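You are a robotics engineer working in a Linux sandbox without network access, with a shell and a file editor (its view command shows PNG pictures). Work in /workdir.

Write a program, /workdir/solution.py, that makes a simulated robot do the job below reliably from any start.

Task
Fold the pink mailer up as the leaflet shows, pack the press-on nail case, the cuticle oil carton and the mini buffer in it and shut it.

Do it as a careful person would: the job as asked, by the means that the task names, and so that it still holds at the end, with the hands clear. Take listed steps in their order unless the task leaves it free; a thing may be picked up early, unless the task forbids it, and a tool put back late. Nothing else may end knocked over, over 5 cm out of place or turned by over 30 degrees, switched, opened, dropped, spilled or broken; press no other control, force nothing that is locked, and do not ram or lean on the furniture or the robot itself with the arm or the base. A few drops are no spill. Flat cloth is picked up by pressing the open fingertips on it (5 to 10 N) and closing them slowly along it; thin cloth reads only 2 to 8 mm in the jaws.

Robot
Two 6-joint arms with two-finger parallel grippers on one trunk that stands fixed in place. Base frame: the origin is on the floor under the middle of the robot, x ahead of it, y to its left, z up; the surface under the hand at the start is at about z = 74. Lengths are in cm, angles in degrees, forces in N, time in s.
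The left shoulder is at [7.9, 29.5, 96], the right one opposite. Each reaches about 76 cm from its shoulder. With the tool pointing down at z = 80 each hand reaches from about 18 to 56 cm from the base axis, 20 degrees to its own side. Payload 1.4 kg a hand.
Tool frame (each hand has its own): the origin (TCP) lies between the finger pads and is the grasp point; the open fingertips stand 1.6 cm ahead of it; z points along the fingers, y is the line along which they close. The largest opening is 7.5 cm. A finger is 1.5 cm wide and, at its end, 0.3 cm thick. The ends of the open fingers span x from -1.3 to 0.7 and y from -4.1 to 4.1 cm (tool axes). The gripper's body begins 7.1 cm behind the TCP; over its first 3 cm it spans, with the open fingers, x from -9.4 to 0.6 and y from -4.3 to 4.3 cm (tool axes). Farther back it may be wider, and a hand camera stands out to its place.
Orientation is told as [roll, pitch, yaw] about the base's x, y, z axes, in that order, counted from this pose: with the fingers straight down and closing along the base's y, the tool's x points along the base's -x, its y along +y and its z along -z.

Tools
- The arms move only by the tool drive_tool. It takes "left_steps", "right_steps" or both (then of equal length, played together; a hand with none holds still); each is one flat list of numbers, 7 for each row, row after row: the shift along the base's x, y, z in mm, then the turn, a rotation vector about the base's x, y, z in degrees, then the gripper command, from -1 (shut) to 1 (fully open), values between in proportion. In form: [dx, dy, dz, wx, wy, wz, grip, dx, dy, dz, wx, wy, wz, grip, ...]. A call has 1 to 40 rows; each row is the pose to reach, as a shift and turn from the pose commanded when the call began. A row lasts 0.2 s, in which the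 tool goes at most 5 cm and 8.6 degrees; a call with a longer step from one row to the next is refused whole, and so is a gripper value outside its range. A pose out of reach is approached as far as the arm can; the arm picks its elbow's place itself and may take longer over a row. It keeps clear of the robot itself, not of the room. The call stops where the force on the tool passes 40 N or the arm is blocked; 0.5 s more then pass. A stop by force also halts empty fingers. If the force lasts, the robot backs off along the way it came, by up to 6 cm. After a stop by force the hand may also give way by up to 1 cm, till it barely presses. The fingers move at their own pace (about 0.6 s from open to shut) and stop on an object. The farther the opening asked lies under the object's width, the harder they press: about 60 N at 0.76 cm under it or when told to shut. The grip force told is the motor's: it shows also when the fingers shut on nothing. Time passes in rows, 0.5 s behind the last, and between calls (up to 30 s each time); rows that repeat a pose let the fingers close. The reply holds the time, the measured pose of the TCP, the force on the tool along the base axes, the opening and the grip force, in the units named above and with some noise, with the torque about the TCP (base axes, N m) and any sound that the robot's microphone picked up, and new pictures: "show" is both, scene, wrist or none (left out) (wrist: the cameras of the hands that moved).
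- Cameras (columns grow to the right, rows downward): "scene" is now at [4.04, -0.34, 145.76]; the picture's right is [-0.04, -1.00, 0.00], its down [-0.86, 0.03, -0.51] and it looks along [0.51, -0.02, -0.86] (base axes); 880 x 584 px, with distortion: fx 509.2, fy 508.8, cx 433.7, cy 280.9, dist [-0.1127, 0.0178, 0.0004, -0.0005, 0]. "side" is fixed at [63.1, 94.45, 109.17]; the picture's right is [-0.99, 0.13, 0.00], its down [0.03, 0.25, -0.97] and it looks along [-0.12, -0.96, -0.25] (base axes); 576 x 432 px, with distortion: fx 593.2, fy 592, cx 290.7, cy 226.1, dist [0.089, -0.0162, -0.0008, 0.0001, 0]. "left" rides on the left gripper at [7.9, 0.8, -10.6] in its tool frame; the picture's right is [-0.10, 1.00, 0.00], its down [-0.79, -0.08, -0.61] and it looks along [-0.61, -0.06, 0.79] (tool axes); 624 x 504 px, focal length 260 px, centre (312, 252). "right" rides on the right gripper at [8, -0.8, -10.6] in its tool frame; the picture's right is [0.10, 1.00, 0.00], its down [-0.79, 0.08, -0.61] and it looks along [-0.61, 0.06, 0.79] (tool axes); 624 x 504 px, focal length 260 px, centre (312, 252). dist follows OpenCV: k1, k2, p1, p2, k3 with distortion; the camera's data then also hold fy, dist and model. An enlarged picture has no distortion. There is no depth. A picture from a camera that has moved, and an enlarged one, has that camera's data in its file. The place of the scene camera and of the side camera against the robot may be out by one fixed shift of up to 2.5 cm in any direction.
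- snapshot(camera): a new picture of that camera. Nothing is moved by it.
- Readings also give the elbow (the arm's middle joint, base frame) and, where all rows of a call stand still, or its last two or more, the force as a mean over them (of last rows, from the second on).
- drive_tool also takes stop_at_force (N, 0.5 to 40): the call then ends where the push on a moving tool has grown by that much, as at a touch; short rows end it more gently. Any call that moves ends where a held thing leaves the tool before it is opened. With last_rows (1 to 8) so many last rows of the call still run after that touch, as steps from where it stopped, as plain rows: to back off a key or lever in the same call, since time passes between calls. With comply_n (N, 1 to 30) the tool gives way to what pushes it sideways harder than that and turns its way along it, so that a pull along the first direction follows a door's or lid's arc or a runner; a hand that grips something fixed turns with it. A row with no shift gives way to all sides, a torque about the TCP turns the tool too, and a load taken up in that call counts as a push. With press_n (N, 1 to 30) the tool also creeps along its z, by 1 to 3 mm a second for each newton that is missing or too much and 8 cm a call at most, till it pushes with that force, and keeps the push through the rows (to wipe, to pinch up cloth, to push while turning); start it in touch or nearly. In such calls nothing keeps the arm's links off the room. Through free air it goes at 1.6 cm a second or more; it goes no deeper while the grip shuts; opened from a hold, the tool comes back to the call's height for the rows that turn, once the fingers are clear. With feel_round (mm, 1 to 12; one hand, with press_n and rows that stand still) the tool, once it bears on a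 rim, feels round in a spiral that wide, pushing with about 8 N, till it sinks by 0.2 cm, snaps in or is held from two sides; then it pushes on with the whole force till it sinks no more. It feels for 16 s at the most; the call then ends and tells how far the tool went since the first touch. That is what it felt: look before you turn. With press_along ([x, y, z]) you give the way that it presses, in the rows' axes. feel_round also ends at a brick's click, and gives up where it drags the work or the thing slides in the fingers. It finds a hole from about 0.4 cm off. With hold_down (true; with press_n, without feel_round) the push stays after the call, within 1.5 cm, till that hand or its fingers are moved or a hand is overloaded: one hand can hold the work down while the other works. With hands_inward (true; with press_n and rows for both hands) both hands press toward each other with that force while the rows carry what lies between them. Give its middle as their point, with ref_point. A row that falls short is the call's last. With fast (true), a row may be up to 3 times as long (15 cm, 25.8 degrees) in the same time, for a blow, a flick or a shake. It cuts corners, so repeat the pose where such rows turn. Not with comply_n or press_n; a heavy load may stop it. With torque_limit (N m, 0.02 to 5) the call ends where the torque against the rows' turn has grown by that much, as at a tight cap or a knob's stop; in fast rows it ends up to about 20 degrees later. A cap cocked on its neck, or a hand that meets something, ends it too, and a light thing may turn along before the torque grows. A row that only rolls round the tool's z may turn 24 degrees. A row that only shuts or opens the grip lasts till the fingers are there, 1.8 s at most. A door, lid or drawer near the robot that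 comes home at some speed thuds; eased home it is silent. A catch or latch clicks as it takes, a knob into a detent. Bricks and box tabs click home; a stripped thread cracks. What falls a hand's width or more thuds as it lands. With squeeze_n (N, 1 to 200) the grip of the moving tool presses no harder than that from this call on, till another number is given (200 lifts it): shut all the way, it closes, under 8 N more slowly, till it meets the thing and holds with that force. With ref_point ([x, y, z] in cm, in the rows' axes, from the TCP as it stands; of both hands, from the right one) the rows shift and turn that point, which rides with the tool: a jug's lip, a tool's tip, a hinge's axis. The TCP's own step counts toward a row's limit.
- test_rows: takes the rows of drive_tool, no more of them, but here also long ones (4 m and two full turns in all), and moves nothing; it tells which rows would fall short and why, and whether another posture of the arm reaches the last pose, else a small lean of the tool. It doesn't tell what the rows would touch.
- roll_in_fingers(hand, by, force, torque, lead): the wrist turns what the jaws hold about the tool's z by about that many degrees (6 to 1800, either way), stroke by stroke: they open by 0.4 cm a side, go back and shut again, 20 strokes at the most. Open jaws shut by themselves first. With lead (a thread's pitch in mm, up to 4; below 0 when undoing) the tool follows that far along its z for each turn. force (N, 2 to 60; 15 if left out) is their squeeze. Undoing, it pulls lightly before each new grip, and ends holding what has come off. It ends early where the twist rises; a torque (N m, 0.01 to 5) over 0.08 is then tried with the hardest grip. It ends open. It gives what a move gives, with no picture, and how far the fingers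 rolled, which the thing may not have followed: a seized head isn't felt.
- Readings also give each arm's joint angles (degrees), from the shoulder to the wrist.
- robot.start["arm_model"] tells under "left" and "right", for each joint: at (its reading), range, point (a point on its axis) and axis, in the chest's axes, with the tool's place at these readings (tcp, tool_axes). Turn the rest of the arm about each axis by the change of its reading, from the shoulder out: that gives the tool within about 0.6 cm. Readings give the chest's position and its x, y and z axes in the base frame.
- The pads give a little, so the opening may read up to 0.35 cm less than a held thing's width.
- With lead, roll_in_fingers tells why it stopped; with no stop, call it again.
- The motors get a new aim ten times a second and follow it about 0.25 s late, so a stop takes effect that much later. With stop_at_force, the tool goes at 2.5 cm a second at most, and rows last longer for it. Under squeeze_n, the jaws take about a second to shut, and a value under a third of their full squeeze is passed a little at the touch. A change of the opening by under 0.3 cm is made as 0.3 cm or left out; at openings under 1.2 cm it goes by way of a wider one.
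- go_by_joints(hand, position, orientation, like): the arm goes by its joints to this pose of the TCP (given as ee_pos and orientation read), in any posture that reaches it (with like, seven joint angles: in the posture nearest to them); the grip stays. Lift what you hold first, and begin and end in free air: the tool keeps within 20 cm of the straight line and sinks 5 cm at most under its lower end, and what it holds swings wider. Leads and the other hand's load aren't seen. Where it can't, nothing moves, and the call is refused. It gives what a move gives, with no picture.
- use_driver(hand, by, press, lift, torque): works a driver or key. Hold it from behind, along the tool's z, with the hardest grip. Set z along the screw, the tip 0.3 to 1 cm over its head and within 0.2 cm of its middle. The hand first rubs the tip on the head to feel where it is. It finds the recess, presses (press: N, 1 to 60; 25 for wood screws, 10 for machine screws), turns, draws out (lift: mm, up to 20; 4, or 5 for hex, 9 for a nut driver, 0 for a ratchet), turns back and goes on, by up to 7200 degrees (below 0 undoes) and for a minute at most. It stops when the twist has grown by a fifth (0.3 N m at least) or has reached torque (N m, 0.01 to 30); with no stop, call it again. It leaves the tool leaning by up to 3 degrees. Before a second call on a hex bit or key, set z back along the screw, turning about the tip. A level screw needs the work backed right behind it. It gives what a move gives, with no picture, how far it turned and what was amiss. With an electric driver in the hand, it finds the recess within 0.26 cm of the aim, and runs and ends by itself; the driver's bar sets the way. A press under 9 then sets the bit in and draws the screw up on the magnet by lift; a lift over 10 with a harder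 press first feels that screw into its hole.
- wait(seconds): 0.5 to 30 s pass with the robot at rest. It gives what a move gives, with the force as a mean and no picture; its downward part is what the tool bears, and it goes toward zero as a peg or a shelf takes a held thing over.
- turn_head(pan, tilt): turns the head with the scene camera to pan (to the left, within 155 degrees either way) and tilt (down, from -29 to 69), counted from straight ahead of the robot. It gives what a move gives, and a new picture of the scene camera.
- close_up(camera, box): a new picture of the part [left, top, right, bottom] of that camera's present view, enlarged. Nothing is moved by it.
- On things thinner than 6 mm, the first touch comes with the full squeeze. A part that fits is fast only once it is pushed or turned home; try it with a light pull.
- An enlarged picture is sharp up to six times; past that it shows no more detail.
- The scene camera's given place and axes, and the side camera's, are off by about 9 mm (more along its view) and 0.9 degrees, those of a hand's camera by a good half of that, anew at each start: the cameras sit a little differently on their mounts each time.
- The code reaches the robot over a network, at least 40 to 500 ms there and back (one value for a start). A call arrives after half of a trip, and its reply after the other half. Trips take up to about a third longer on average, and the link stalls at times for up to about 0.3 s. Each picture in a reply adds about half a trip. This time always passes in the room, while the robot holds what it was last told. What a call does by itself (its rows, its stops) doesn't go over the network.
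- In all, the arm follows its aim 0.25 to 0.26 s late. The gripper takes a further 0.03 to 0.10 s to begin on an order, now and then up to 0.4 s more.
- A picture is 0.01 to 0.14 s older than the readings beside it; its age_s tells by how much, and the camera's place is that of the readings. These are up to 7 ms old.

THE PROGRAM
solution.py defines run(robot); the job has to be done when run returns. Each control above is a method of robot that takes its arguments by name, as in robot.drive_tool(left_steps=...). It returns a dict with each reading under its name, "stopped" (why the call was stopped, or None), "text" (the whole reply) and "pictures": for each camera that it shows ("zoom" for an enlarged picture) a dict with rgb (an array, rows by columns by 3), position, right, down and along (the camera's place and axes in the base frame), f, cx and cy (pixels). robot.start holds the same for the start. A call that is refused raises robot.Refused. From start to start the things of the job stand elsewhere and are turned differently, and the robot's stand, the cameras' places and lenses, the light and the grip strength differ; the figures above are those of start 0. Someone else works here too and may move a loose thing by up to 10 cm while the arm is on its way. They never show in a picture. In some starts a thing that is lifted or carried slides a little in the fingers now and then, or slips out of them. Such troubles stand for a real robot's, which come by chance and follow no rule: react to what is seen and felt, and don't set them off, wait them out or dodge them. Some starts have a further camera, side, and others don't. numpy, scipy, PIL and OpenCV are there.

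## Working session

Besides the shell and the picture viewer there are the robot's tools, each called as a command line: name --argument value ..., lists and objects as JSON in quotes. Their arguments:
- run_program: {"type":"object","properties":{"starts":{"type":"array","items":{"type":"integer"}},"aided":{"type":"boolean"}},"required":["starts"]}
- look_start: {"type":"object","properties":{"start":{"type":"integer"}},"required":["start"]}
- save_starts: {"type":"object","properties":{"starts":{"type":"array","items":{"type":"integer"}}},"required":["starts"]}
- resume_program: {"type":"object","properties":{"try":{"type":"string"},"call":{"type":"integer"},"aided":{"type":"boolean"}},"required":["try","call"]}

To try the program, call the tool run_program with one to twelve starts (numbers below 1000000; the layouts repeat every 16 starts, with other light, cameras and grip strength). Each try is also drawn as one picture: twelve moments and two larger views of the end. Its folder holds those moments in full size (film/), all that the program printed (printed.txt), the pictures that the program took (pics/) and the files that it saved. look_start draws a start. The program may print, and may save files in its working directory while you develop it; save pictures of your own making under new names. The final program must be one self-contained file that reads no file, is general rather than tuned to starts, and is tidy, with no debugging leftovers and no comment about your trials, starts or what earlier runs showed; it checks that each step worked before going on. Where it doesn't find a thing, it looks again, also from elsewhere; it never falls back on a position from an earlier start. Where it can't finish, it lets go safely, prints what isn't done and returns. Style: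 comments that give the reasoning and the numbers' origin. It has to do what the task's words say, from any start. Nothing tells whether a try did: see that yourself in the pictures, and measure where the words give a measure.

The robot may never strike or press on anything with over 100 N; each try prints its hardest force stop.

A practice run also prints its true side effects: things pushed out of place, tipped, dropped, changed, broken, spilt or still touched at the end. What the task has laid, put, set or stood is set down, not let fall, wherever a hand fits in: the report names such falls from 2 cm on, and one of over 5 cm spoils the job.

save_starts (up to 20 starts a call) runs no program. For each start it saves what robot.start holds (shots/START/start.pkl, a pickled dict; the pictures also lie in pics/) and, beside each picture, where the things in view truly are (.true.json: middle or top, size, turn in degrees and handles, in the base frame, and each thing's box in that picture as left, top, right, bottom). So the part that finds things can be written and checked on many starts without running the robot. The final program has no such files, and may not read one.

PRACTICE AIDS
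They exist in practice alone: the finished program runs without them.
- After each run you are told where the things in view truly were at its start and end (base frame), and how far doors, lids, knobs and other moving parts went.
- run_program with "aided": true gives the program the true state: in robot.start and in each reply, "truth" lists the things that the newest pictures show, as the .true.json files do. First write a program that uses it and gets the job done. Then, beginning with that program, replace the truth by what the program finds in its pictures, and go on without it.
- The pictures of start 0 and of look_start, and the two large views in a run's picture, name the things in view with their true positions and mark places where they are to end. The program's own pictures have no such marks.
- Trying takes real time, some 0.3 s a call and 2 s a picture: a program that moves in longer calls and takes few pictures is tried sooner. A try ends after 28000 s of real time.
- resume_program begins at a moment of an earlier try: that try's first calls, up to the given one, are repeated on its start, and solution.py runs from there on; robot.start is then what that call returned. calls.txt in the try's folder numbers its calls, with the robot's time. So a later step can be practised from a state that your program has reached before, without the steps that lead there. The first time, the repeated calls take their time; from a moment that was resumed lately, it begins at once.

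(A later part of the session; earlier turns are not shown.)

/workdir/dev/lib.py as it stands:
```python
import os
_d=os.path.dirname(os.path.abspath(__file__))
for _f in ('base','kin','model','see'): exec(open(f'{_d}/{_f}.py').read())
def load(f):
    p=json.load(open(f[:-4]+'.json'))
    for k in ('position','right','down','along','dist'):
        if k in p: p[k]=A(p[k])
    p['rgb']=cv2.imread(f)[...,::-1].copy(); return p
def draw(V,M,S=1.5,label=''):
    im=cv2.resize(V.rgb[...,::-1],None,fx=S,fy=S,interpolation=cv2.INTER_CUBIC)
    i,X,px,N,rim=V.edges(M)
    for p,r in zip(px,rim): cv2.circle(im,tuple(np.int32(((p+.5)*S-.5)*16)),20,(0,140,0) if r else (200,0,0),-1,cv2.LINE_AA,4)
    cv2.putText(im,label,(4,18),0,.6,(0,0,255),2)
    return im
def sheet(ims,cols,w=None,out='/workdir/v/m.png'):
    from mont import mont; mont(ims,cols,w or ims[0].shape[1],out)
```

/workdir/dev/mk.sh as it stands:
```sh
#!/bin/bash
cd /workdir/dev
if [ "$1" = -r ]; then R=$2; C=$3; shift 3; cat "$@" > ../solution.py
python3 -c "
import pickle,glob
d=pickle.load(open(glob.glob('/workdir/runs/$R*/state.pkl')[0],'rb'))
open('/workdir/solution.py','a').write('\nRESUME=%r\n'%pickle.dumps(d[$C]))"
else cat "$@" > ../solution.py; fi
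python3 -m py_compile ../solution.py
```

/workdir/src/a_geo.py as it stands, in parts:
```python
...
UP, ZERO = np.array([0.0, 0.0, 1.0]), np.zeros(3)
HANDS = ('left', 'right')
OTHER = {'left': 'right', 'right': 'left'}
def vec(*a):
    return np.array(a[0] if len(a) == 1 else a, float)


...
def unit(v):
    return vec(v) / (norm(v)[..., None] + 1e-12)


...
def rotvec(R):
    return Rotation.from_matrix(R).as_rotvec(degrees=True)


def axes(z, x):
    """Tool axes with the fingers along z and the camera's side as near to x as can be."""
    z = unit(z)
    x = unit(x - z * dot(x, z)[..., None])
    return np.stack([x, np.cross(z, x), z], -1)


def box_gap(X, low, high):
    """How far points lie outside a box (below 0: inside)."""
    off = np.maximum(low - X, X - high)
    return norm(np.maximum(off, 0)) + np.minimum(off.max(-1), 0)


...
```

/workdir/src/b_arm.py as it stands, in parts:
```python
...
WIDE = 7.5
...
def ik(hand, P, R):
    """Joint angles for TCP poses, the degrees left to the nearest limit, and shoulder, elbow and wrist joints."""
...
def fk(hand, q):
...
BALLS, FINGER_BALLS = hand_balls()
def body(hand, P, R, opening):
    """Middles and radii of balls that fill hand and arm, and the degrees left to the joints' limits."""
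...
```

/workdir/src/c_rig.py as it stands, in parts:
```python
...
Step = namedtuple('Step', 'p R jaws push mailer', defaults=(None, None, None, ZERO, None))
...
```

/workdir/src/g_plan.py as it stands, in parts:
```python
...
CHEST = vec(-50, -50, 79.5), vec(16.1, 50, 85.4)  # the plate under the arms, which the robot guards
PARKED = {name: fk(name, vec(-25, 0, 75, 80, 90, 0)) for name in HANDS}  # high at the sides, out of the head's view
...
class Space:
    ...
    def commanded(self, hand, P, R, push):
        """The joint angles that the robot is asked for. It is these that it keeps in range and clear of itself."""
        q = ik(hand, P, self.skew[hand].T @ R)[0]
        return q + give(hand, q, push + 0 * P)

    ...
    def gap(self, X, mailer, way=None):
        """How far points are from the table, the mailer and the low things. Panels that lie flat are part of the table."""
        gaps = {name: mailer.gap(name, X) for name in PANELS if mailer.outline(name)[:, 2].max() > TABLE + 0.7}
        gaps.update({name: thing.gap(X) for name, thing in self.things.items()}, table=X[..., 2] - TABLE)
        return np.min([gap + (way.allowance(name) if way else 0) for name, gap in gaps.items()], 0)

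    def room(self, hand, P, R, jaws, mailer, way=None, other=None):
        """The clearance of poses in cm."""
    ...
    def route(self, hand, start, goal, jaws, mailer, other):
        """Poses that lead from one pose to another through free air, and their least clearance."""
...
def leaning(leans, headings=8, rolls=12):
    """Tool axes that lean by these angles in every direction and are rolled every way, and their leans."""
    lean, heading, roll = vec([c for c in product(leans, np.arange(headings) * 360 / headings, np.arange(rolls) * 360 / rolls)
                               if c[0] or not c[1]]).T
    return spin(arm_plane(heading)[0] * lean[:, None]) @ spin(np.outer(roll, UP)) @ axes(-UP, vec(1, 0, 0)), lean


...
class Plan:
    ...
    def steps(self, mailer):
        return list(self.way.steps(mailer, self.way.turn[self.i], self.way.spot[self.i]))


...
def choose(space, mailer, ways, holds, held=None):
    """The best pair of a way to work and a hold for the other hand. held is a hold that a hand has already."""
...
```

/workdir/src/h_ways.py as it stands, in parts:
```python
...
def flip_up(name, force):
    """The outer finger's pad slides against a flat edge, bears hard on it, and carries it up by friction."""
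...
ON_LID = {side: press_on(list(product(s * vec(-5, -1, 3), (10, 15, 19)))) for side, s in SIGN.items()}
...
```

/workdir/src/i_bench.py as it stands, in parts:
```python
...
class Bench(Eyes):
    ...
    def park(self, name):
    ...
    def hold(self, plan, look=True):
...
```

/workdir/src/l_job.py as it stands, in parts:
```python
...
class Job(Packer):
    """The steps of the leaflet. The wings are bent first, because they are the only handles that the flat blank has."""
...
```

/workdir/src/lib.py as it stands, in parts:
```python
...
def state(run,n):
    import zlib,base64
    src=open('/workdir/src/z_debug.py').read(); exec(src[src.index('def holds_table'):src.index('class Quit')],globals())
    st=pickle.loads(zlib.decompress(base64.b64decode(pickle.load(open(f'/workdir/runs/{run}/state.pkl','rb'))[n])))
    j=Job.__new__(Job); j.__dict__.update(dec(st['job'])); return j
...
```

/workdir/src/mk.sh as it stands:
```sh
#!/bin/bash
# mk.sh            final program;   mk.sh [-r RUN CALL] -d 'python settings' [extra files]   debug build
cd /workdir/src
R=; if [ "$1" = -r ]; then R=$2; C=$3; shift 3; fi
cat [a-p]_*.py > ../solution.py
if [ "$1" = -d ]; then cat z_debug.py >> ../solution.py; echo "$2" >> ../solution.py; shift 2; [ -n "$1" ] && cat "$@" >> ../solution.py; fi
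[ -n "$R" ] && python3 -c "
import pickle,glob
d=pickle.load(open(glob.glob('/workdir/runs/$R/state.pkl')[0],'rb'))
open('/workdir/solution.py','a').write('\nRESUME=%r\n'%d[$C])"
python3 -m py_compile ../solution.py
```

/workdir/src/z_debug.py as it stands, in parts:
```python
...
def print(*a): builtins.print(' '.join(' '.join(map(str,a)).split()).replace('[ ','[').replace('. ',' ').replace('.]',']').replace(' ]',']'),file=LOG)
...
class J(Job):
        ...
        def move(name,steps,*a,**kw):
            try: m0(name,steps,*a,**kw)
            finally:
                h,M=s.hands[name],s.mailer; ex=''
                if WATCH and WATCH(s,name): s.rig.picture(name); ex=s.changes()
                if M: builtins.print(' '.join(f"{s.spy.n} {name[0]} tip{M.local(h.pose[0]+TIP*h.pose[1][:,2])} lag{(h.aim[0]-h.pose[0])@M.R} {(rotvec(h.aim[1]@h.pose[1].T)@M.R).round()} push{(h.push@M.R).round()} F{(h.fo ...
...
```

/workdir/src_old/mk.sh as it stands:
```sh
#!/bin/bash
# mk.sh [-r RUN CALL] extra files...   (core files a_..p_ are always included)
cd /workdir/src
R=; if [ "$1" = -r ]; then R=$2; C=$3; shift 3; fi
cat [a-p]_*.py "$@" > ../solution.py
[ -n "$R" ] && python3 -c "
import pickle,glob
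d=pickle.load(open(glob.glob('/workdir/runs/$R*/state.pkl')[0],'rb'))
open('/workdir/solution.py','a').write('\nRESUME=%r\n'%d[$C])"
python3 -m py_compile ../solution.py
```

run_program --starts '[0,2,3,5,9,13]' --aided true

```text
start 0: the program ran to its end; ended at 210 s after 83 calls; force stops 0; side effects: nail mailer back is still touched; picture: runs/109_start0/film.png
truly, at the start (base frame, cm): pink mailer middle [41.5, -4.1, 74.1], turned -126.0 degrees; press-on nail case middle [64.2, 26.6, 75.2], turned 96.0 degrees; pink mailer inside top [41.8, -4.4, 74.3], turned -126.0 degrees; cuticle oil carton middle [71.4, 27.3, 75.2], turned 96.0 degrees; mini buffer middle [77.0, 27.8, 75.2], turned 96.0 degrees; pink mailer right front ear middle [27.2, -8.8, 74.1], turned to -0.0 degrees (shut 90.0, open 0.0); pink mailer front wall middle [34.1, 1.1, 74.1], turned to 0.0 degrees (shut 90.0, open 0.0); pink mailer right outer wall middle [33.9, -14.7, 74.1], turned to -0.0 degrees (shut 90.0, open 0.0); pink mailer right wall top middle [31.9, -17.5, 74.1], turned to 0.0 degrees (shut 90.0, open 0.0); pink mailer right inner wall middle [29.9, -20.3, 74.1], turned to 0.0 degrees (shut 90.0, open 0.0); pink mailer left front ear middle [41.3, 10.9, 74.1], turned to -0.0 degrees (shut 90.0, open 0.0); pink mailer right back ear middle [41.6, -19.2, 74.1], turned to 0.0 degrees (shut 90.0, open 0.0); pink mailer back wall middle [48.8, -9.4, 74.1], turned to -0.0 degrees (shut 90.0, open 0.0); pink mailer left outer wall middle [49.1, 6.4, 74.1], turned to -0.0 degrees (shut 90.0, open 0.0); pink mailer left wall top middle [51.1, 9.3, 74.1], turned to 0.0 degrees (shut 90.0, open 0.0); pink mailer left inner wall middle [53.1, 12.0,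 74.1], turned to 0.0 degrees (shut 90.0, open 0.0)
truly, at the end (base frame, cm): pink mailer middle [31.1, -8.9, 74.2], turned -101.0 degrees; press-on nail case middle [64.2, 26.6, 75.2], turned 96.0 degrees; pink mailer inside top [31.5, -8.9, 74.3], turned -101.0 degrees; cuticle oil carton middle [71.4, 27.3, 75.2], turned 96.0 degrees; mini buffer middle [77.0, 27.8, 75.2], turned 96.0 degrees; pink mailer back wall middle [40.0, -10.6, 74.1], turned to -0.0 degrees (shut 90.0, open 0.0); pink mailer left lid wing middle [50.7, -2.3, 75.8], turned to 46.1 degrees (shut 90.0, open 0.0); pink mailer right back ear middle [37.5, -22.5, 74.2], turned to 0.1 degrees (shut 90.0, open 0.0); pink mailer lid middle [48.7, -12.4, 74.1], turned to 0.0 degrees (shut 90.0, open 0.0); pink mailer right lid wing middle [46.6, -23.2, 74.2], turned to 0.1 degrees (shut 90.0, open 0.0); pink mailer left back ear middle [42.2, 1.3, 74.2], turned to 0.0 degrees (shut 90.0, open 0.0); pink mailer right outer wall middle [28.5, -21.6, 74.2], turned to 0.1 degrees (shut 90.0, open 0.0); pink mailer right wall top middle [27.9, -25.0, 74.2], turned to -0.0 degrees (shut 90.0, open 0.0); pink mailer tuck flap middle [57.0, -14.0, 74.2], turned to -0.0 degrees (shut 90.0, open 0.0); pink mailer right inner wall middle [27.2, -28.4, 74.2], turned to -0.0 degrees (shut 90.0, open 0.0); pink mailer front wall middle [22.2, -7.1, 74.2], turned to 0.0 degrees (shut 90.0, open 0.0)
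truly, parts that move: pink mailer right front ear turns from 90 (shut) to 0 (open) degrees: -0 at the start, -0 to -0 on the way, 0 at the end; pink mailer front wall turns from 90 (shut) to 0 (open) degrees: 0 at the start, 0 to 0 on the way, 0 at the end; pink mailer right outer wall turns from 90 (shut) to 0 (open) degrees: -0 at the start, -0 to 0.1 on the way, 0.1 at the end; pink mailer right wall top turns from 90 (shut) to 0 (open) degrees: 0 at the start, 0 to 0 on the way, -0 at the end; pink mailer right inner wall turns from 90 (shut) to 0 (open) degrees: 0 at the start, 0 to 0 on the way, -0 at the end; pink mailer left front ear turns from 90 (shut) to 0 (open) degrees: -0 at the start, -0 to 0.1 on the way, 0.1 at the end; pink mailer right back ear turns from 90 (shut) to 0 (open) degrees: 0 at the start, 0 to 0.1 on the way, 0.1 at the end; pink mailer back wall turns from 90 (shut) to 0 (open) degrees: -0 at the start, -0 to -0 on the way, -0 at the end
== 83 bend the wings (379s, t=210)

start 2: the program ran to its end; ended at 1372 s after 567 calls; force stops 0; side effects: none; picture: runs/109_start2/film.png
truly, at the start (base frame, cm): pink mailer middle [44.9, -24.7, 74.1], turned -71.0 degrees; press-on nail case middle [50.2, 27.5, 75.2], turned -43.0 degrees; pink mailer inside top [45.3, -24.6, 74.3], turned -71.0 degrees; cuticle oil carton middle [45.3, 22.3, 75.2], turned -43.0 degrees; mini buffer middle [41.4, 18.2, 75.2], turned -43.0 degrees; pink mailer left front ear middle [32.5, -16.2, 74.1], turned to -0.0 degrees (shut 90.0, open 0.0); pink mailer left outer wall middle [40.6, -12.4, 74.1], turned to -0.0 degrees (shut 90.0, open 0.0); pink mailer front wall middle [36.4, -27.7, 74.1], turned to 0.0 degrees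 (shut 90.0, open 0.0); pink mailer left wall top middle [39.5, -9.1, 74.1], turned to 0.0 degrees (shut 90.0, open 0.0); pink mailer left inner wall middle [38.4, -5.9, 74.1], turned to 0.0 degrees (shut 90.0, open 0.0); pink mailer left back ear middle [49.3, -10.3, 74.1], turned to 0.0 degrees (shut 90.0, open 0.0); pink mailer back wall middle [53.5, -21.7, 74.1], turned to -0.0 degrees (shut 90.0, open 0.0); cream order tray middle [46.1, 23.1, 74.6], turned -43.0 degrees; pink mailer right front ear middle [40.5, -39.1, 74.1], turned to -0.0 degrees (shut 90.0, open 0.0); pink mailer right outer wall middle [49.2, -37.0, 74.1], turned to -0.0 degrees (shut 90.0, open 0.0); pink mailer left lid wing middle [58.3, -8.3, 74.1], turned to 0.0 degrees (shut 90.0, open 0.0)
truly, at the end (base frame, cm): pink mailer middle [37.3, -15.3, 74.1], turned -96.0 degrees; press-on nail case middle [50.2, 27.5, 75.2], turned -43.0 degrees; pink mailer inside top [37.6, -15.3, 74.3], turned -96.0 degrees; cuticle oil carton middle [45.3, 22.3, 75.2], turned -43.0 degrees; mini buffer middle [41.4, 18.2, 75.2], turned -43.0 degrees; pink mailer right lid wing middle [46.8, -24.9, 85.0], turned to 92.2 degrees (shut 90.0, open 0.0); pink mailer right inner wall middle [35.3, -34.7, 75.8], turned to 0.3 degrees (shut 90.0, open 0.0); pink mailer right front ear middle [32.9, -24.7, 77.3], turned to 81.6 degrees (shut 90.0, open 0.0); pink mailer right wall top middle [35.6, -31.6, 74.3], turned to 25.2 degrees (shut 90.0, open 0.0); pink mailer right back ear middle [39.7, -25.7, 77.3], turned to 76.3 degrees (shut 90.0, open 0.0); pink mailer right outer wall middle [35.9, -28.2, 74.2], turned to 0.1 degrees (shut 90.0, open 0.0); pink mailer lid middle [48.6, -16.4, 82.9], turned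 to -62.5 degrees (shut 90.0, open 0.0); pink mailer tuck flap middle [56.3, -17.2, 86.5], turned to 0.4 degrees (shut 90.0, open 0.0); cream order tray middle [46.1, 23.2, 74.6], turned -43.0 degrees; pink mailer front wall middle [31.3, -14.7, 77.3], turned to 87.9 degrees (shut 90.0, open 0.0); pink mailer back wall middle [43.3, -15.9, 77.3], turned to 87.4 degrees (shut 90.0, open 0.0)
truly, parts that move: pink mailer left front ear turns from 90 (shut) to 0 (open) degrees: -0 at the start, -53.6 to 144.3 on the way, 89.5 at the end; pink mailer left outer wall turns from 90 (shut) to 0 (open) degrees: -0 at the start, -0.2 to 90.4 on the way, 89.6 at the end; pink mailer front wall turns from 90 (shut) to 0 (open) degrees: 0 at the start, 0 to 154.3 on the way, 87.9 at the end; pink mailer left wall top turns from 90 (shut) to 0 (open) degrees: 0 at the start, 0 to 92.7 on the way, 81 at the end; pink mailer left inner wall turns from 90 (shut) to 0 (open) degrees: 0 at the start, 0 to 111.2 on the way, 98.3 at the end; pink mailer left back ear turns from 90 (shut) to 0 (open) degrees: 0 at the start, -1.2 to 148.3 on the way, 89.5 at the end; pink mailer back wall turns from 90 (shut) to 0 (open) degrees: -0 at the start, -0 to 136.8 on the way, 87.4 at the end; pink mailer right front ear turns from 90 (shut) to 0 (open) degrees: -0 at the start, -53.8 to 154.5 on the way, 81.6 at the end
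== 567 roll the side walls in (2694s, t=1370)

start 3: the program ran to its end; ended at 389 s after 151 calls; force stops 0; side effects: none; picture: runs/109_start3/film.png
truly, at the start (base frame, cm): pink mailer middle [39.0, -27.4, 74.1], turned -127.0 degrees; press-on nail case middle [49.9, 13.0, 75.2], turned -179.0 degrees; pink mailer inside top [39.3, -27.7, 74.3], turned -127.0 degrees; cuticle oil carton middle [49.8, 20.2, 75.2], turned -179.0 degrees; mini buffer middle [49.7, 25.8, 75.2], turned -179.0 degrees; pink mailer left front ear middle [39.2, -12.4, 74.1], turned to -0.0 degrees (shut 90.0, open 0.0); pink mailer front wall middle [31.8, -21.9, 74.1], turned to 0.0 degrees (shut 90.0, open 0.0); pink mailer left outer wall middle [46.8, -17.1, 74.1], turned to -0.0 degrees (shut 90.0, open 0.0); pink mailer left wall top middle [49.0, -14.3, 74.1], turned to 0.0 degrees (shut 90.0, open 0.0); pink mailer right front ear middle [24.5, -31.6, 74.1], turned to -0.0 degrees (shut 90.0, open 0.0); pink mailer left inner wall middle [51.0, -11.6, 74.1], turned to 0.0 degrees (shut 90.0, open 0.0); pink mailer right outer wall middle [31.1, -37.8, 74.1], turned to -0.0 degrees (shut 90.0, open 0.0); pink mailer left back ear middle [53.4, -23.2, 74.1], turned to 0.0 degrees (shut 90.0, open 0.0); pink mailer back wall middle [46.2, -32.9, 74.1], turned to -0.0 degrees (shut 90.0, open 0.0); pink mailer right wall top middle [29.0, -40.5, 74.1], turned to 0.0 degrees (shut 90.0, open 0.0); pink mailer right inner wall middle [26.9, -43.3, 74.1], turned to 0.0 degrees (shut 90.0, open 0.0)
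truly, at the end (base frame, cm): pink mailer middle [30.5, -9.8, 74.2], turned -97.0 degrees; press-on nail case middle [50.3, 13.8, 75.2], turned 179.0 degrees; pink mailer inside top [30.9, -9.9, 74.3], turned -97.0 degrees; cuticle oil carton middle [50.4, 21.0, 75.2], turned 179.0 degrees; mini buffer middle [50.4, 26.6, 75.2], turned 179.0 degrees; pink mailer right inner wall middle [28.0, -29.6, 74.2], turned to -0.0 degrees (shut 90.0, open 0.0); pink mailer right wall top middle [28.5, -26.2, 74.2], turned to 0.0 degrees (shut 90.0, open 0.0); pink mailer right back ear middle [37.9, -23.0, 74.2], turned to 0.4 degrees (shut 90.0, open 0.0); pink mailer right outer wall middle [28.9, -22.7, 74.2], turned to 0.0 degrees (shut 90.0, open 0.0); pink mailer right lid wing middle [47.0, -23.0, 74.2], turned to 0.2 degrees (shut 90.0, open 0.0)
truly, parts that move: pink mailer left front ear turns from 90 (shut) to 0 (open) degrees: -0 at the start, -0 to 0.1 on the way, 0.1 at the end; pink mailer front wall turns from 90 (shut) to 0 (open) degrees: 0 at the start, 0 to 0 on the way, 0 at the end; pink mailer left outer wall turns from 90 (shut) to 0 (open) degrees: -0 at the start, -0 to -0 on the way, 0 at the end; pink mailer left wall top turns from 90 (shut) to 0 (open) degrees: 0 at the start, 0 to 0 on the way, -0 at the end; pink mailer right front ear turns from 90 (shut) to 0 (open) degrees: -0 at the start, -0 to -0 on the way, 0 at the end; pink mailer left inner wall turns from 90 (shut) to 0 (open) degrees: 0 at the start, 0 to 0 on the way, 0 at the end; pink mailer right outer wall turns from 90 (shut) to 0 (open) degrees: -0 at the start, -0 to 0.1 on the way, 0 at the end; pink mailer left back ear turns from 90 (shut) to 0 (open) degrees: 0 at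 the start, 0 to 0.1 on the way, 0.1 at the end
== 151 bend the wings (722s, t=388)

start 5: the program ran to its end; ended at 311 s after 114 calls; force stops 0; side effects: none; picture: runs/109_start5/film.png
truly, at the start (base frame, cm): pink mailer middle [30.6, -13.9, 74.1], turned -106.0 degrees; press-on nail case middle [59.9, 16.3, 75.2], turned -45.0 degrees; pink mailer inside top [30.9, -14.0, 74.3], turned -106.0 degrees; cuticle oil carton middle [54.8, 11.3, 75.2], turned -45.0 degrees; mini buffer middle [50.8, 7.3, 75.2], turned -45.0 degrees; pink mailer back wall middle [39.3, -16.4, 74.1], turned to -0.0 degrees (shut 90.0, open 0.0); pink mailer left inner wall middle [36.1, 5.2, 74.1], turned to 0.0 degrees (shut 90.0, open 0.0); pink mailer right back ear middle [35.8, -28.0, 74.1], turned to 0.0 degrees (shut 90.0, open 0.0); pink mailer lid middle [47.8, -18.9, 74.1], turned to -0.0 degrees (shut 90.0, open 0.0); pink mailer left back ear middle [42.5, -4.7, 74.1], turned to 0.0 degrees (shut 90.0, open 0.0); pink mailer right outer wall middle [27.0, -26.4, 74.1], turned to -0.0 degrees (shut 90.0, open 0.0); pink mailer left wall top middle [35.1, 2.0, 74.1], turned to 0.0 degrees (shut 90.0, open 0.0); pink mailer front wall middle [21.9, -11.4, 74.1], turned to 0.0 degrees (shut 90.0, open 0.0); pink mailer left outer wall middle [34.2, -1.4, 74.1], turned to -0.0 degrees (shut 90.0, open 0.0); pink mailer right lid wing middle [44.8, -29.5, 74.1], turned to 0.0 degrees (shut 90.0, open 0.0); pink mailer right wall top middle [26.0, -29.7, 74.1], turned to 0.0 degrees (shut 90.0, open 0.0)
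truly, at the end (base frame, cm): pink mailer middle [30.2, -11.5, 74.2], turned -132.0 degrees; press-on nail case middle [59.9, 16.3, 75.2], turned -45.0 degrees; pink mailer inside top [30.5, -11.8, 74.3], turned -132.0 degrees; cuticle oil carton middle [54.8, 11.3, 75.2], turned -45.0 degrees; mini buffer middle [50.8, 7.3, 75.2], turned -45.0 degrees; mailer leaflet middle [47.8, -51.9, 87.3], turned -141.0 degrees; pink mailer right lid wing middle [36.0, -31.8, 74.2], turned to 0.1 degrees (shut 90.0, open 0.0); pink mailer right back ear middle [28.6, -26.5, 74.2], turned to 0.2 degrees (shut 90.0, open 0.0); pink mailer tuck flap middle [49.7, -29.4, 74.2], turned to 0.3 degrees (shut 90.0, open 0.0); pink mailer lid middle [43.4, -23.6, 74.2], turned to -0.0 degrees (shut 90.0, open 0.0)
truly, parts that move: pink mailer back wall turns from 90 (shut) to 0 (open) degrees: -0 at the start, -0 to 0.2 on the way, 0 at the end; pink mailer left inner wall turns from 90 (shut) to 0 (open) degrees: 0 at the start, 0 to 0 on the way, -0 at the end; pink mailer right back ear turns from 90 (shut) to 0 (open) degrees: 0 at the start, 0 to 0.2 on the way, 0.2 at the end; pink mailer lid turns from 90 (shut) to 0 (open) degrees: -0 at the start, -0.5 to 3.1 on the way, -0 at the end; pink mailer left back ear turns from 90 (shut) to 0 (open) degrees: 0 at the start, 0 to 0 on the way, 0 at the end; pink mailer right outer wall turns from 90 (shut) to 0 (open) degrees: -0 at the start, -0 to 0.1 on the way, 0 at the end; pink mailer left wall top turns from 90 (shut) to 0 (open) degrees: 0 at the start, 0 to 0 on the way, 0 at the end; pink mailer front wall turns from 90 (shut) to 0 (open) degrees: 0 at the start, 0 to 0 on the way, 0 at the end
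== 114 bend the wings (580s, t=310)

start 9: the program ran to its end; ended at 538 s after 249 calls; force stops 0; side effects: none; picture: runs/109_start9/film.png
truly, at the start (base frame, cm): pink mailer middle [48.3, -21.2, 74.1], turned -88.0 degrees; press-on nail case middle [44.1, 24.9, 75.2], turned 4.0 degrees; pink mailer inside top [48.7, -21.2, 74.3], turned -88.0 degrees; cuticle oil carton middle [44.6, 17.7, 75.2], turned 4.0 degrees; mini buffer middle [45.0, 12.2, 75.2], turned 4.0 degrees; pink mailer left front ear middle [39.0, -9.4, 74.1], turned to -0.0 degrees (shut 90.0, open 0.0); pink mailer front wall middle [39.2, -21.5, 74.1], turned to 0.0 degrees (shut 90.0, open 0.0); pink mailer left outer wall middle [47.9, -8.2, 74.1], turned to -0.0 degrees (shut 90.0, open 0.0); pink mailer left wall top middle [47.8, -4.7, 74.1], turned to 0.0 degrees (shut 90.0, open 0.0); pink mailer left inner wall middle [47.6, -1.3, 74.1], turned to 0.0 degrees (shut 90.0, open 0.0); pink mailer right front ear middle [39.7, -33.6, 74.1], turned to -0.0 degrees (shut 90.0, open 0.0); pink mailer left back ear middle [56.8, -8.8, 74.1], turned to 0.0 degrees (shut 90.0, open 0.0); pink mailer back wall middle [57.3, -20.9, 74.1], turned to -0.0 degrees (shut 90.0, open 0.0); pink mailer right outer wall middle [48.7, -34.2, 74.1], turned to -0.0 degrees (shut 90.0, open 0.0); pink mailer right wall top middle [48.8, -37.7, 74.1], turned to 0.0 degrees (shut 90.0, open 0.0); pink mailer right back ear middle [57.5, -33.1, 74.1], turned to 0.0 degrees (shut 90.0, open 0.0)
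truly, at the end (base frame, cm): pink mailer middle [41.0, -13.0, 74.1], turned -136.0 degrees; press-on nail case middle [44.1, 24.9, 75.2], turned 4.0 degrees; pink mailer inside top [41.3, -13.2, 74.3], turned -136.0 degrees; cuticle oil carton middle [44.6, 17.7, 75.2], turned 4.0 degrees; mini buffer middle [45.0, 12.2, 75.2], turned 4.0 degrees; pink mailer right lid wing middle [45.3, -29.8, 81.7], turned to 89.5 degrees (shut 90.0, open 0.0); pink mailer right back ear middle [37.6, -26.8, 76.7], turned to -0.9 degrees (shut 90.0, open 0.0); pink mailer right inner wall middle [26.8, -26.9, 74.2], turned to -0.0 degrees (shut 90.0, open 0.0); pink mailer right wall top middle [29.2, -24.5, 74.2], turned to -0.0 degrees (shut 90.0, open 0.0); pink mailer lid middle [51.5, -23.7, 79.4], turned to -59.5 degrees (shut 90.0, open 0.0); pink mailer tuck flap middle [57.4, -29.8, 79.2], turned to 0.3 degrees (shut 90.0, open 0.0); pink mailer right outer wall middle [31.7, -22.0, 74.2], turned to 0.0 degrees (shut 90.0, open 0.0); pink mailer right front ear middle [27.1, -16.0, 76.7], turned to -10.4 degrees (shut 90.0, open 0.0); pink mailer back wall middle [46.3, -18.4, 76.8], turned to 58.3 degrees (shut 90.0, open 0.0); cream order tray middle [44.5, 18.9, 74.6], turned 4.0 degrees
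truly, parts that move: pink mailer left front ear turns from 90 (shut) to 0 (open) degrees: -0 at the start, -27.9 to -0 on the way, -7.9 at the end; pink mailer front wall turns from 90 (shut) to 0 (open) degrees: 0 at the start, 0 to 147.3 on the way, 66.8 at the end; pink mailer left outer wall turns from 90 (shut) to 0 (open) degrees: -0 at the start, -0 to 1.1 on the way, 0 at the end; pink mailer left wall top turns from 90 (shut) to 0 (open) degrees: 0 at the start, 0 to 0 on the way, -0 at the end; pink mailer left inner wall turns from 90 (shut) to 0 (open) degrees: 0 at the start, 0 to 0 on the way, 0 at the end; pink mailer right front ear turns from 90 (shut) to 0 (open) degrees: -0 at the start, -27.9 to -0 on the way, -10.4 at the end; pink mailer left back ear turns from 90 (shut) to 0 (open) degrees: 0 at the start, -0.9 to 0.2 on the way, -0.9 at the end; pink mailer back wall turns from 90 (shut) to 0 (open) degrees: -0 at the start, -0 to 138 on the way, 58.3 at the end
== 249 raise the front wall (1090s, t=537)

start 13: the program ran to its end; ended at 131 s after 84 calls; force stops 0; side effects: nail mailer is still touched; picture: runs/109_start13/film.png
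truly, at the start (base frame, cm): pink mailer middle [34.6, -12.1, 74.1], turned -148.0 degrees; press-on nail case middle [62.6, 8.4, 75.2], turned -180.0 degrees; pink mailer inside top [34.9, -12.4, 74.3], turned -148.0 degrees; cuticle oil carton middle [62.6, 15.6, 75.2], turned -180.0 degrees; mini buffer middle [62.6, 21.2, 75.2], turned -180.0 degrees; pink mailer front wall middle [29.8, -4.5, 74.1], turned to 0.0 degrees (shut 90.0, open 0.0); pink mailer right outer wall middle [23.6, -19.0, 74.1], turned to -0.0 degrees (shut 90.0, open 0.0); pink mailer back wall middle [39.5, -19.8, 74.1], turned to -0.0 degrees (shut 90.0, open 0.0); pink mailer right front ear middle [19.6, -11.0, 74.1], turned to -0.0 degrees (shut 90.0, open 0.0); pink mailer right wall top middle [20.7, -20.9, 74.1], turned to 0.0 degrees (shut 90.0, open 0.0); pink mailer left front ear middle [40.1, 1.9, 74.1], turned to -0.0 degrees (shut 90.0, open 0.0); pink mailer right back ear middle [29.2, -26.1, 74.1], turned to 0.0 degrees (shut 90.0, open 0.0); pink mailer right inner wall middle [17.8, -22.7, 74.1], turned to 0.0 degrees (shut 90.0, open 0.0); pink mailer left outer wall middle [45.6, -5.2, 74.1], turned to -0.0 degrees (shut 90.0, open 0.0); pink mailer left back ear middle [49.7, -13.2, 74.1], turned to 0.0 degrees (shut 90.0, open 0.0); pink mailer lid middle [44.2, -27.3, 74.1], turned to -0.0 degrees (shut 90.0, open 0.0)
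truly, at the end (base frame, cm): pink mailer middle [31.7, -12.7, 74.1], turned -142.0 degrees; press-on nail case middle [62.6, 8.4, 75.2], turned -180.0 degrees; pink mailer inside top [32.0, -13.0, 74.3], turned -142.0 degrees; cuticle oil carton middle [62.6, 15.6, 75.2], turned -180.0 degrees; mini buffer middle [62.6, 21.2, 75.2], turned -180.0 degrees; pink mailer front wall middle [26.2, -5.5, 74.2], turned to 0.0 degrees (shut 90.0, open 0.0); pink mailer right front ear middle [16.7, -13.0, 74.2], turned to 0.0 degrees (shut 90.0, open 0.0); pink mailer right outer wall middle [21.5, -20.6, 74.2], turned to 0.0 degrees (shut 90.0, open 0.0); pink mailer back wall middle [37.3, -19.8, 74.1], turned to -0.0 degrees (shut 90.0, open 0.0); pink mailer left front ear middle [35.9, 1.8, 74.2], turned to 0.0 degrees (shut 90.0, open 0.0); pink mailer left outer wall middle [42.0, -4.7, 74.2], turned to 0.0 degrees (shut 90.0, open 0.0); pink mailer right wall top middle [18.7, -22.8, 74.2], turned to -0.0 degrees (shut 90.0, open 0.0); pink mailer right back ear middle [27.6, -27.1, 74.2], turned to 0.0 degrees (shut 90.0, open 0.0); pink mailer left wall top middle [44.8, -2.6, 74.2], turned to -0.0 degrees (shut 90.0, open 0.0); pink mailer left back ear middle [46.8, -12.3, 74.2], turned to 0.0 degrees (shut 90.0, open 0.0); pink mailer right inner wall middle [16.0, -24.9, 74.2], turned to -0.0 degrees (shut 90.0, open 0.0)
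truly, parts that move: pink mailer front wall turns from 90 (shut) to 0 (open) degrees: 0 at the start, 0 to 0 on the way, 0 at the end; pink mailer right outer wall turns from 90 (shut) to 0 (open) degrees: -0 at the start, -0 to -0 on the way, 0 at the end; pink mailer back wall turns from 90 (shut) to 0 (open) degrees: -0 at the start, -0 to -0 on the way, -0 at the end; pink mailer right front ear turns from 90 (shut) to 0 (open) degrees: -0 at the start, -0 to -0 on the way, 0 at the end; pink mailer right wall top turns from 90 (shut) to 0 (open) degrees: 0 at the start, 0 to 0 on the way, -0 at the end; pink mailer left front ear turns from 90 (shut) to 0 (open) degrees: -0 at the start, -0 to -0 on the way, 0 at the end; pink mailer right back ear turns from 90 (shut) to 0 (open) degrees: 0 at the start, 0 to 0 on the way, 0 at the end; pink mailer right inner wall turns from 90 (shut) to 0 (open) degrees: 0 at the start, 0 to 0 on the way, -0 at the end
== 84 bend the wings (295s, t=131)
```

```bash
cd /workdir/runs; cat > ../src/lg <<'E'
#!/bin/bash
# lg RUN [from [to]] : log without routine looks
awk -v a=${2:-0} -v b=${3:-99999} '{n=($1=="=="||$1==">>")?$2:$1; if(n+0>0)m=n+0} m>=a&&m<=b' /workdir/runs/$1/log.txt | grep -vE "^[0-9]+ (feel|look . by[01]\.. [^~{]*$)" | sed -E 's/ by([0-9.]+) \[[^]]*\]\[[^]]*\]/ \1/; s/ d\[[^]]*\]-?[0-2]( |$)/ /; s/(PLAN [a-z_]+ [-0-9.]+ .) .*(\| .).*/\1\2/; s/\(([0-9]+)s, t=[0-9]+\)/\1s/' | cut -c1-${W:-150}
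E
chmod +x ../src/lg; for s in 13 0 3 5; do echo "--$s"; ../src/lg 109_start$s | head -32; done
```

```text
--13
== 0 find the mailer 0s
3 stock {x=34.6 y=-12.1 yaw=-148}
== 3 bend the wings 11s
13 stock {x=31.7 yaw=-142}
>> 19 left hand out of reach, approached as far as the arm can: row 2 (row 2: the arm would meet the robot's body; short by 1.7 cm and 4.0 degrees)
Trying to bend the wings: the left hand fell short: the arm would meet the robot's body.
>> 20 left hand out of reach, approached as far as the arm can: row 1 (row 1: the arm would meet the robot's body; short by 0.4 cm and 1.0 degrees)
>> 21 left hand out of reach, approached as far as the arm can: row 1 (row 1: the arm would meet the robot's body; short by 1.9 cm and 3.0 degrees)
>> 22 left hand out of reach, approached as far as the arm can: row 1 (row 1: the arm would meet the robot's body; short by 1.8 cm and 3.0 degrees)
>> 24 left hand out of reach, approached as far as the arm can: row 1 (row 1: the arm would meet the robot's body; short by 3.3 cm and 4.0 degrees)
>> 25 left hand out of reach, approached as far as the arm can: row 1 (row 1: the arm would meet the robot's body; short by 0.8 cm and 1.0 degrees)
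>> 26 left hand out of reach, approached as far as the arm can: row 1 (row 1: the arm would meet the robot's body; short by 3.6 cm and 6.0 degrees)
While getting clear: the left hand fell short: the arm would meet the robot's body.
>> 27 left hand out of reach, approached as far as the arm can: row 1 (row 1: the arm would meet the robot's body; short by 2.0 cm and 3.0 degrees)
>> 28 left hand out of reach, approached as far as the arm can: row 1 (row 1: the arm would meet the robot's body; short by 2.2 cm and 3.0 degrees)
>> 29 left hand out of reach, approached as far as the arm can: row 1 (row 1: the arm would meet the robot's body; short by 1.8 cm and 3.0 degrees)
>> 31 left hand out of reach, approached as far as the arm can: row 1 (row 1: the arm would meet the robot's body; short by 2.0 cm and 2.0 degrees)
>> 32 left hand out of reach, approached as far as the arm can: row 1 (row 1: the arm would meet the robot's body; short by 0.9 cm and 1.0 degrees)
>> 33 left hand out of reach, approached as far as the arm can: row 1 (row 1: the arm would meet the robot's body; short by 4.1 cm and 7.0 degrees)
While getting clear: the left hand fell short: the arm would meet the robot's body.
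>> 34 left hand out of reach, approached as far as the arm can: row 1 (row 1: the arm would meet the robot's body; short by 1.7 cm and 3.0 degrees)
>> 35 left hand out of reach, approached as far as the arm can: row 1 (row 1: the arm would meet the robot's body; short by 2.2 cm and 3.0 degrees)
>> 36 left hand out of reach, approached as far as the arm can: row 1 (row 1: the arm would meet the robot's body; short by 2.0 cm and 3.0 degrees)
>> 38 left hand out of reach, approached as far as the arm can: row 1 (row 1: the arm would meet the robot's body; short by 2.2 cm and 2.0 degrees)
>> 39 left hand out of reach, approached as far as the arm can: row 1 (row 1: the arm would meet the robot's body; short by 1.0 cm and 1.0 degrees)
>> 40 left hand out of reach, approached as far as the arm can: row 1 (row 1: the arm would meet the robot's body; short by 3.9 cm and 7.0 degrees)
While getting clear: the left hand fell short: the arm would meet the robot's body.
== 40 bend the wings 161s
>> 41 left hand out of reach, approached as far as the arm can: row 1 (row 1: the arm would meet the robot's body; short by 4.1 cm and 7.0 degrees)
Trying to bend the wings: the left hand fell short: the arm would meet the robot's body.
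>> 42 left hand out of reach, approached as far as the arm can: row 1 (row 1: the arm would meet the robot's body; short by 1.8 cm and 3.0 degrees)
>> 43 left hand out of reach, approached as far as the arm can: row 1 (row 1: the arm would meet the robot's body; short by 2.0 cm and 4.0 degrees)
--0
== 0 find the mailer 0s
3 stock {x=41.5 y=-4.1 yaw=-126}
== 3 bend the wings 13s
Trying to bend the wings: the left hand does not see the mailer where it was.
14 stock wingL~0/0 
== 14 bend the wings 57s
24 stock {x=33.0 y=-7.5 yaw=-107}
>> 30 left hand out of reach, approached as far as the arm can: row 4 (row 4: the arm would meet the robot's body; short by 0.5 cm and 1.0 degrees)
Trying to bend the wings: the left hand fell short: the arm would meet the robot's body.
39 stock wingL~0/0 {y=-8.3}
== 39 bend the wings 184s
50 stock {x=31.0 yaw=-101}
50 PLAN flip_up 2.0 l| r
66 measure l 0.2 wingL~13/14 {wingL=14}
66 PLAN sweep_over 1.5 l| r
68 look l 0.5 wingL~13/14 
73-78 follow wingL 85/92 [-7.5 -14.4 -0.9] {lid=2 wingL=92}
83 measure l 0.6 wingL~46/46 {lid=0 wingL=46}
== 83 bend the wings 379s
--3
== 0 find the mailer 0s
3 stock {x=39.0 y=-27.4 yaw=-127}
== 3 bend the wings 11s
5 look r 2.1 
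13 stock {x=31.9 y=-13.5 yaw=-110}
>> 19 left hand out of reach, approached as far as the arm can: row 5 (row 5: the arm would meet the robot's body; short by 1.1 cm and 3.0 degrees)
Trying to bend the wings: the left hand fell short: the arm would meet the robot's body.
28 stock wingL~0/0 {x=31.0 y=-14.8}
== 28 bend the wings 142s
39 stock {y=-11.0}
49 stock {x=32.1 yaw=-101}
59 stock {x=30.6 y=-10.2 yaw=-96}
59 PLAN flip_up 2.0 l| r
74 measure l 0.3 wingL~19/19 {wingL=19}
74 PLAN sweep_over 2.1 l| r
76 look l 0.3 wingL~21/19 
80-84 follow wingL 85/88 [-6.7 -8.9 1.3] {wingL=88}
89 measure l 0.7 wingL~45/44 {wingL=44}
== 89 bend the wings 465s
89 PLAN sweep_over 2.5 l| r
91 look l 0.4 wingL~44/44 
95-102 follow wingL 168/172 [-5.6 -7.6 5.1] {wingL=172}
107 measure l 0.2 wingL~94/91 {wingL=91}
== 107 bend the wings 523s
107 PLAN flip_up 2.5 r| l
Trying to bend the wings: the right hand found no free way.
123 stock wingR~0/0 
== 123 bend the wings 596s
123 PLAN flip_up 2.5 r| l
Trying to bend the wings: the right hand found no free way.
137 stock wingR~0/0 
== 137 bend the wings 659s
--5
== 0 find the mailer 0s
3 stock {x=30.6 y=-13.9 yaw=-106}
== 3 bend the wings 11s
13 stock {x=28.1 y=-15.9 yaw=-100}
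23 stock {x=26.6 y=-11.8}
23 PLAN flip_up 2.3 l| r
39 measure l 0.2 wingL~18/18 {wingL=18}
39 PLAN sweep_over 2.2 l| r
41 look l 0.2 wingL~19/18 
45-53 follow wingL 168/171 [-6.8 -10.4 3.5] {wingL=171}
58 measure l 0.2 wingL~80/91 {wingL=91}
== 58 bend the wings 301s
62 look r 1.4 wingL~88/91 
66 grip wingL 0.2
72 stock {x=30.6 yaw=-134}
72 PLAN flip_up 2.5 r| l
Trying to bend the wings: the right hand found no free way.
86 stock wingR~0/0 
== 86 bend the wings 445s
86 PLAN flip_up 2.5 r| l
Trying to bend the wings: the right hand found no free way.
100 stock wingR~0/0 
== 100 bend the wings 513s
100 PLAN flip_up 2.5 r| l
Trying to bend the wings: the right hand found no free way.
114 stock wingR~0/0 
== 114 bend the wings 580s
```

```bash
cd /workdir/src; export OMP_NUM_THREADS=1; sed -n '10,22p' ../runs/109_start13/trace.txt; sed -n '18,20p' ../runs/109_start13/calls.txt | cut -c1-200; cat > t2.py <<'E'
from lib import *
j=state('109_start13',40); h=j.hands['left']
for nm,(p,R) in (('raw',h.raw),('cmd',h.commanded())):
    X,r,m=body('left',p,R,h.opening); g=box_gap(X,*CHEST)-r; print(nm,p,R[:,2],R[:,0],ik('left',p,R)[0])
    for b in np.argsort(g)[:3]: print(' ',BALLS[b,:3] if b<len(BALLS) else b-len(BALLS),X[b],g[b])
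j=state('109_start5',72); S,M=j.space,j.mailer
pl=choose(S,M,[flip_up('wingR',11)],[ON_LID['R']]); st=pl.steps(M)[0]; hs=pl.hold.steps(M)[-1]
o=body('left',hs.p,hs.R,0)[:2]; poses,room=S.route('right',PARKED['right'],(st.p,st.R),WIDE,M,o); P,R=map(np.array,zip(*poses))
print(room,S.room('right',P,R,WIDE,M,None,o)); X,r,_=body('right',P,R,WIDE); print((S.table.gap(X)-r).min(-1),P[0])
E
python3 t2.py
```

```text
17 l tip[0.4 -3.3 0.4] lag[-0.4 0.3 -0.1] [0 1 0] push[0 0 -6] F[1 -2 10] o5.5
18 l tip[0.4 -3.3 0.2] lag[-0.4 0.3 0.1] [0 1 0] push[0 0 -14] F[3 -1 18] o5.48
19 l tip[1 -3.7 0.2] lag[-0.9 0.6 0.1] [1 1 -0] push[2 -4 -14] F[-2 -2 16] o5.52
20 l tip[0.9 -3.7 0.2] lag[-0.9 0.5 0.1] [1 1 -1] push[2 -4 -14] F[-2 -3 14] o5.53
21 l tip[0.9 -3.6 0.2] lag[-0.8 0.5 0.1] [1 1 -1] push[2 -4 -14] F[-1 -4 14] o5.52
22 l tip[0.9 -3.6 0.2] lag[-0.9 0.5 0.1] [1 1 -1] push[2 -4 -14] F[-1 -4 14] o5.52
23 l tip[1 -4.1 0.3] lag[-0.9 0.9 0] [2 1 -1] push[2 -4 -14] F[-1 -3 14] o6.54
24 l tip[1 -4.1 0.3] lag[-0.9 0.9 0] [2 1 -1] push[2 -4 -14] F[-1 -4 14] o6.54
25 l tip[1 -4.1 0.3] lag[-0.9 0.9 0] [2 1 -1] push[2 -4 -14] F[-1 -3 14] o6.54
26 l tip[0.9 -4.1 0.3] lag[-0.9 0.9 0] [2 1 -1] push[2 -4 -14] F[-1 -4 15] o6.54
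27 l tip[0.9 -4.5 0.3] lag[-0.9 1.3 -0] [3 1 -1] push[2 -4 -14] F[-0 -2 14] o7.5
28 l tip[0.9 -4.5 0.3] lag[-0.9 1.3 -0] [3 1 -1] push[2 -4 -14] F[1 -2 15] o7.5
29 l tip[0.9 -4.5 0.3] lag[-0.9 1.3 -0] [3 1 -1] push[2 -4 -14] F[0 -2 15] o7.5
18 56.8 s drive_tool
19 58.0 s drive_tool
20 58.8 s drive_tool
raw [ 28.1  -10.46  75.61] [-0.05  0.01 -1.  ] [ 0.79  0.62 -0.03] [ 65.81  58.5   68.71  54.26  87.67 -76.05]
  [-8.6  -1.18 -5.4 ] [ 18.56 -11.94  81.46] 1.2785848843873784
  [-8.5 -3.  -7.5] [ 19.93 -13.41  83.49] 2.429682969514103
  [-6.4  -1.05 -4.7 ] [ 20.34 -10.68  80.68] 3.189051521071268
cmd [24.79 -6.18 71.08] [-0.19  0.14 -0.97] [ 0.78  0.63 -0.06] [ 65.77  62.65  73.19  56.25  83.25 -76.5 ]
  [-8.6  -1.18 -5.4 ] [16.19 -8.55 78.  ] 0.3198921330429323
  [-8.5 -3.  -7.5] [ 17.83 -10.26  79.59] 0.3293072539045867
  [-8.5 -1.  -7.5] [ 19.03 -11.79  79.13] 1.5513358267097246Traceback (most recent call last):
  File "/workdir/src/t2.py", line 6, in <module>
    j=state('109_start5',72); S,M=j.space,j.mailer
  File "/workdir/src/lib.py", line 46, in state
    st=pickle.loads(zlib.decompress(base64.b64decode(pickle.load(open(f'/workdir/runs/{run}/state.pkl','rb'))[n])))
                                                     ~~~~~~~~~~~~~~~~~~~~~~~~~~~~~~~~~~~~~~~~~~~~~~~~~~~~~~~~^^^
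KeyError: 72
```

```bash
cd /workdir/src; export OMP_NUM_THREADS=1; cat > x1.py <<'E'
def run(robot):
    j=Job(robot)
    for n in HANDS: j.park(n)
    rng=np.random.default_rng(0); out=[]; Rs,lean=leaning((0,20,40),8,12)
    def probe(h,a,b,R,tag):
        p0,R0=j.hands[h].commanded(); q0=ik(h,p0,R0)[0]; q1=ik(h,a,R)[0]
        P,Q=fk(h,np.linspace(q0,q1,9)[1:]); rows=list(zip(P,Q))+[(a+(b-a)*k,R) for k in np.linspace(0,1,31)[1:]]
        t=robot.test_rows(**{h+'_steps':[float(v) for p,Q in rows for v in (*(10*(p-p0)),*rotvec(Q@R0.T),JAW)]})['text']
        out.append((tag,h,rows,JAW,t,j.hands[OTHER[h]].commanded()))
    while len(out)<110:
        R=Rs[rng.integers(len(Rs))]; z=rng.uniform(70,86); y=rng.uniform(-10,5); JAW=rng.choice([-1,1]); a,b=vec(38,y,z),vec(20,y,z)
        if ik('left',np.linspace(a,b,6),np.tile(R,(6,1,1)))[1].min()>4: probe('left',a,b,R,'chest')
    Rr=axes(-UP,unit(vec(1,.5,0))); j.rig.move('right',[Step(*x) for x in zip(*fk('right',np.linspace(j.hands['right'].joints,ik('right',vec(36,-6,90),Rr)[0],8)))]+[Step(jaws=0)])
    while len(out)<190:
        R=Rs[rng.integers(len(Rs))]; b=vec(36,-6,90)+rng.uniform(-5,5,3)*(1,0,1); a=b+(0,24,0); JAW=rng.choice([-1,1])
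        if ik('left',np.linspace(a,b,6),np.tile(R,(6,1,1)))[1].min()>4: probe('left',a,b,R,'arm')
    pickle.dump(out,open('probe.pkl','wb'))
E
./mk.sh -d '' x1.py; sed -i "1,5d; s/state('109_start5',72)/state('109_start5',86)/" t2.py; sed -i '1i from lib import *' t2.py; python3 t2.py
```

```text
-0.02277145060293435 [ 0.19  0.19  0.19  0.19  0.19 -0.02 -0.01  0.24  0.71  1.41  2.34  2.15  1.02  2.72  4.82  4.82  4.12  3.82  3.52  3.22]
[5.28 5.28 5.28 5.28 5.28 5.21 5.41 5.07 4.57 4.24 3.38 2.15 1.02 2.72 4.82 4.82 4.12 3.82 3.52 3.22] [ 33.44 -42.8  110.91]
```

run_program --starts '[9]' --aided true

```text
start 9: the program ran to its end; ended at 45 s after 193 calls; force stops 0; side effects: none; picture: runs/110_start9/film.png
truly, at the start (base frame, cm): pink mailer middle [48.3, -21.2, 74.1], turned -88.0 degrees; press-on nail case middle [44.1, 24.9, 75.2], turned 4.0 degrees; pink mailer inside top [48.7, -21.2, 74.3], turned -88.0 degrees; cuticle oil carton middle [44.6, 17.7, 75.2], turned 4.0 degrees; mini buffer middle [45.0, 12.2, 75.2], turned 4.0 degrees; pink mailer left front ear middle [39.0, -9.4, 74.1], turned to -0.0 degrees (shut 90.0, open 0.0); pink mailer front wall middle [39.2, -21.5, 74.1], turned to 0.0 degrees (shut 90.0, open 0.0); pink mailer left outer wall middle [47.9, -8.2, 74.1], turned to -0.0 degrees (shut 90.0, open 0.0); pink mailer left wall top middle [47.8, -4.7, 74.1], turned to 0.0 degrees (shut 90.0, open 0.0); pink mailer left inner wall middle [47.6, -1.3, 74.1], turned to 0.0 degrees (shut 90.0, open 0.0); pink mailer right front ear middle [39.7, -33.6, 74.1], turned to -0.0 degrees (shut 90.0, open 0.0); pink mailer left back ear middle [56.8, -8.8, 74.1], turned to 0.0 degrees (shut 90.0, open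 0.0); pink mailer back wall middle [57.3, -20.9, 74.1], turned to -0.0 degrees (shut 90.0, open 0.0); pink mailer right outer wall middle [48.7, -34.2, 74.1], turned to -0.0 degrees (shut 90.0, open 0.0); pink mailer right wall top middle [48.8, -37.7, 74.1], turned to 0.0 degrees (shut 90.0, open 0.0); pink mailer right back ear middle [57.5, -33.1, 74.1], turned to 0.0 degrees (shut 90.0, open 0.0)
truly, at the end (base frame, cm): pink mailer middle [48.3, -21.2, 74.1], turned -88.0 degrees; press-on nail case middle [44.1, 24.9, 75.2], turned 4.0 degrees; pink mailer inside top [48.7, -21.2, 74.3], turned -88.0 degrees; cuticle oil carton middle [44.6, 17.7, 75.2], turned 4.0 degrees; mini buffer middle [45.0, 12.2, 75.2], turned 4.0 degrees; pink mailer left front ear middle [39.0, -9.4, 74.1], turned to -0.0 degrees (shut 90.0, open 0.0); pink mailer left wall top middle [47.8, -4.7, 74.1], turned to 0.0 degrees (shut 90.0, open 0.0); pink mailer left outer wall middle [47.9, -8.2, 74.1], turned to -0.0 degrees (shut 90.0, open 0.0); pink mailer left inner wall middle [47.6, -1.3, 74.1], turned to 0.0 degrees (shut 90.0, open 0.0); pink mailer front wall middle [39.2, -21.5, 74.1], turned to 0.0 degrees (shut 90.0, open 0.0); pink mailer left back ear middle [56.8, -8.8, 74.1], turned to 0.0 degrees (shut 90.0, open 0.0); cream order tray middle [44.5, 18.9, 74.6], turned 4.0 degrees; pink mailer back wall middle [57.3, -20.9, 74.1], turned to -0.0 degrees (shut 90.0, open 0.0); pink mailer right front ear middle [39.7, -33.6, 74.1], turned to -0.0 degrees (shut 90.0, open 0.0); pink mailer left lid wing middle [65.9, -9.6, 74.1], turned to 0.0 degrees (shut 90.0, open 0.0); pink mailer right outer wall middle [48.7, -34.2, 74.1], turned to -0.0 degrees (shut 90.0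, open 0.0)
truly, parts that move: pink mailer left front ear turns from 90 (shut) to 0 (open) degrees: -0 at the start, -0 to -0 on the way, -0 at the end; pink mailer front wall turns from 90 (shut) to 0 (open) degrees: 0 at the start, 0 to 0 on the way, 0 at the end; pink mailer left outer wall turns from 90 (shut) to 0 (open) degrees: -0 at the start, -0 to -0 on the way, -0 at the end; pink mailer left wall top turns from 90 (shut) to 0 (open) degrees: 0 at the start, 0 to 0 on the way, 0 at the end; pink mailer left inner wall turns from 90 (shut) to 0 (open) degrees: 0 at the start, 0 to 0 on the way, 0 at the end; pink mailer right front ear turns from 90 (shut) to 0 (open) degrees: -0 at the start, -0 to -0 on the way, -0 at the end; pink mailer left back ear turns from 90 (shut) to 0 (open) degrees: 0 at the start, 0 to 0 on the way, 0 at the end; pink mailer back wall turns from 90 (shut) to 0 (open) degrees: -0 at the start, -0 to -0 on the way, -0 at the end
```

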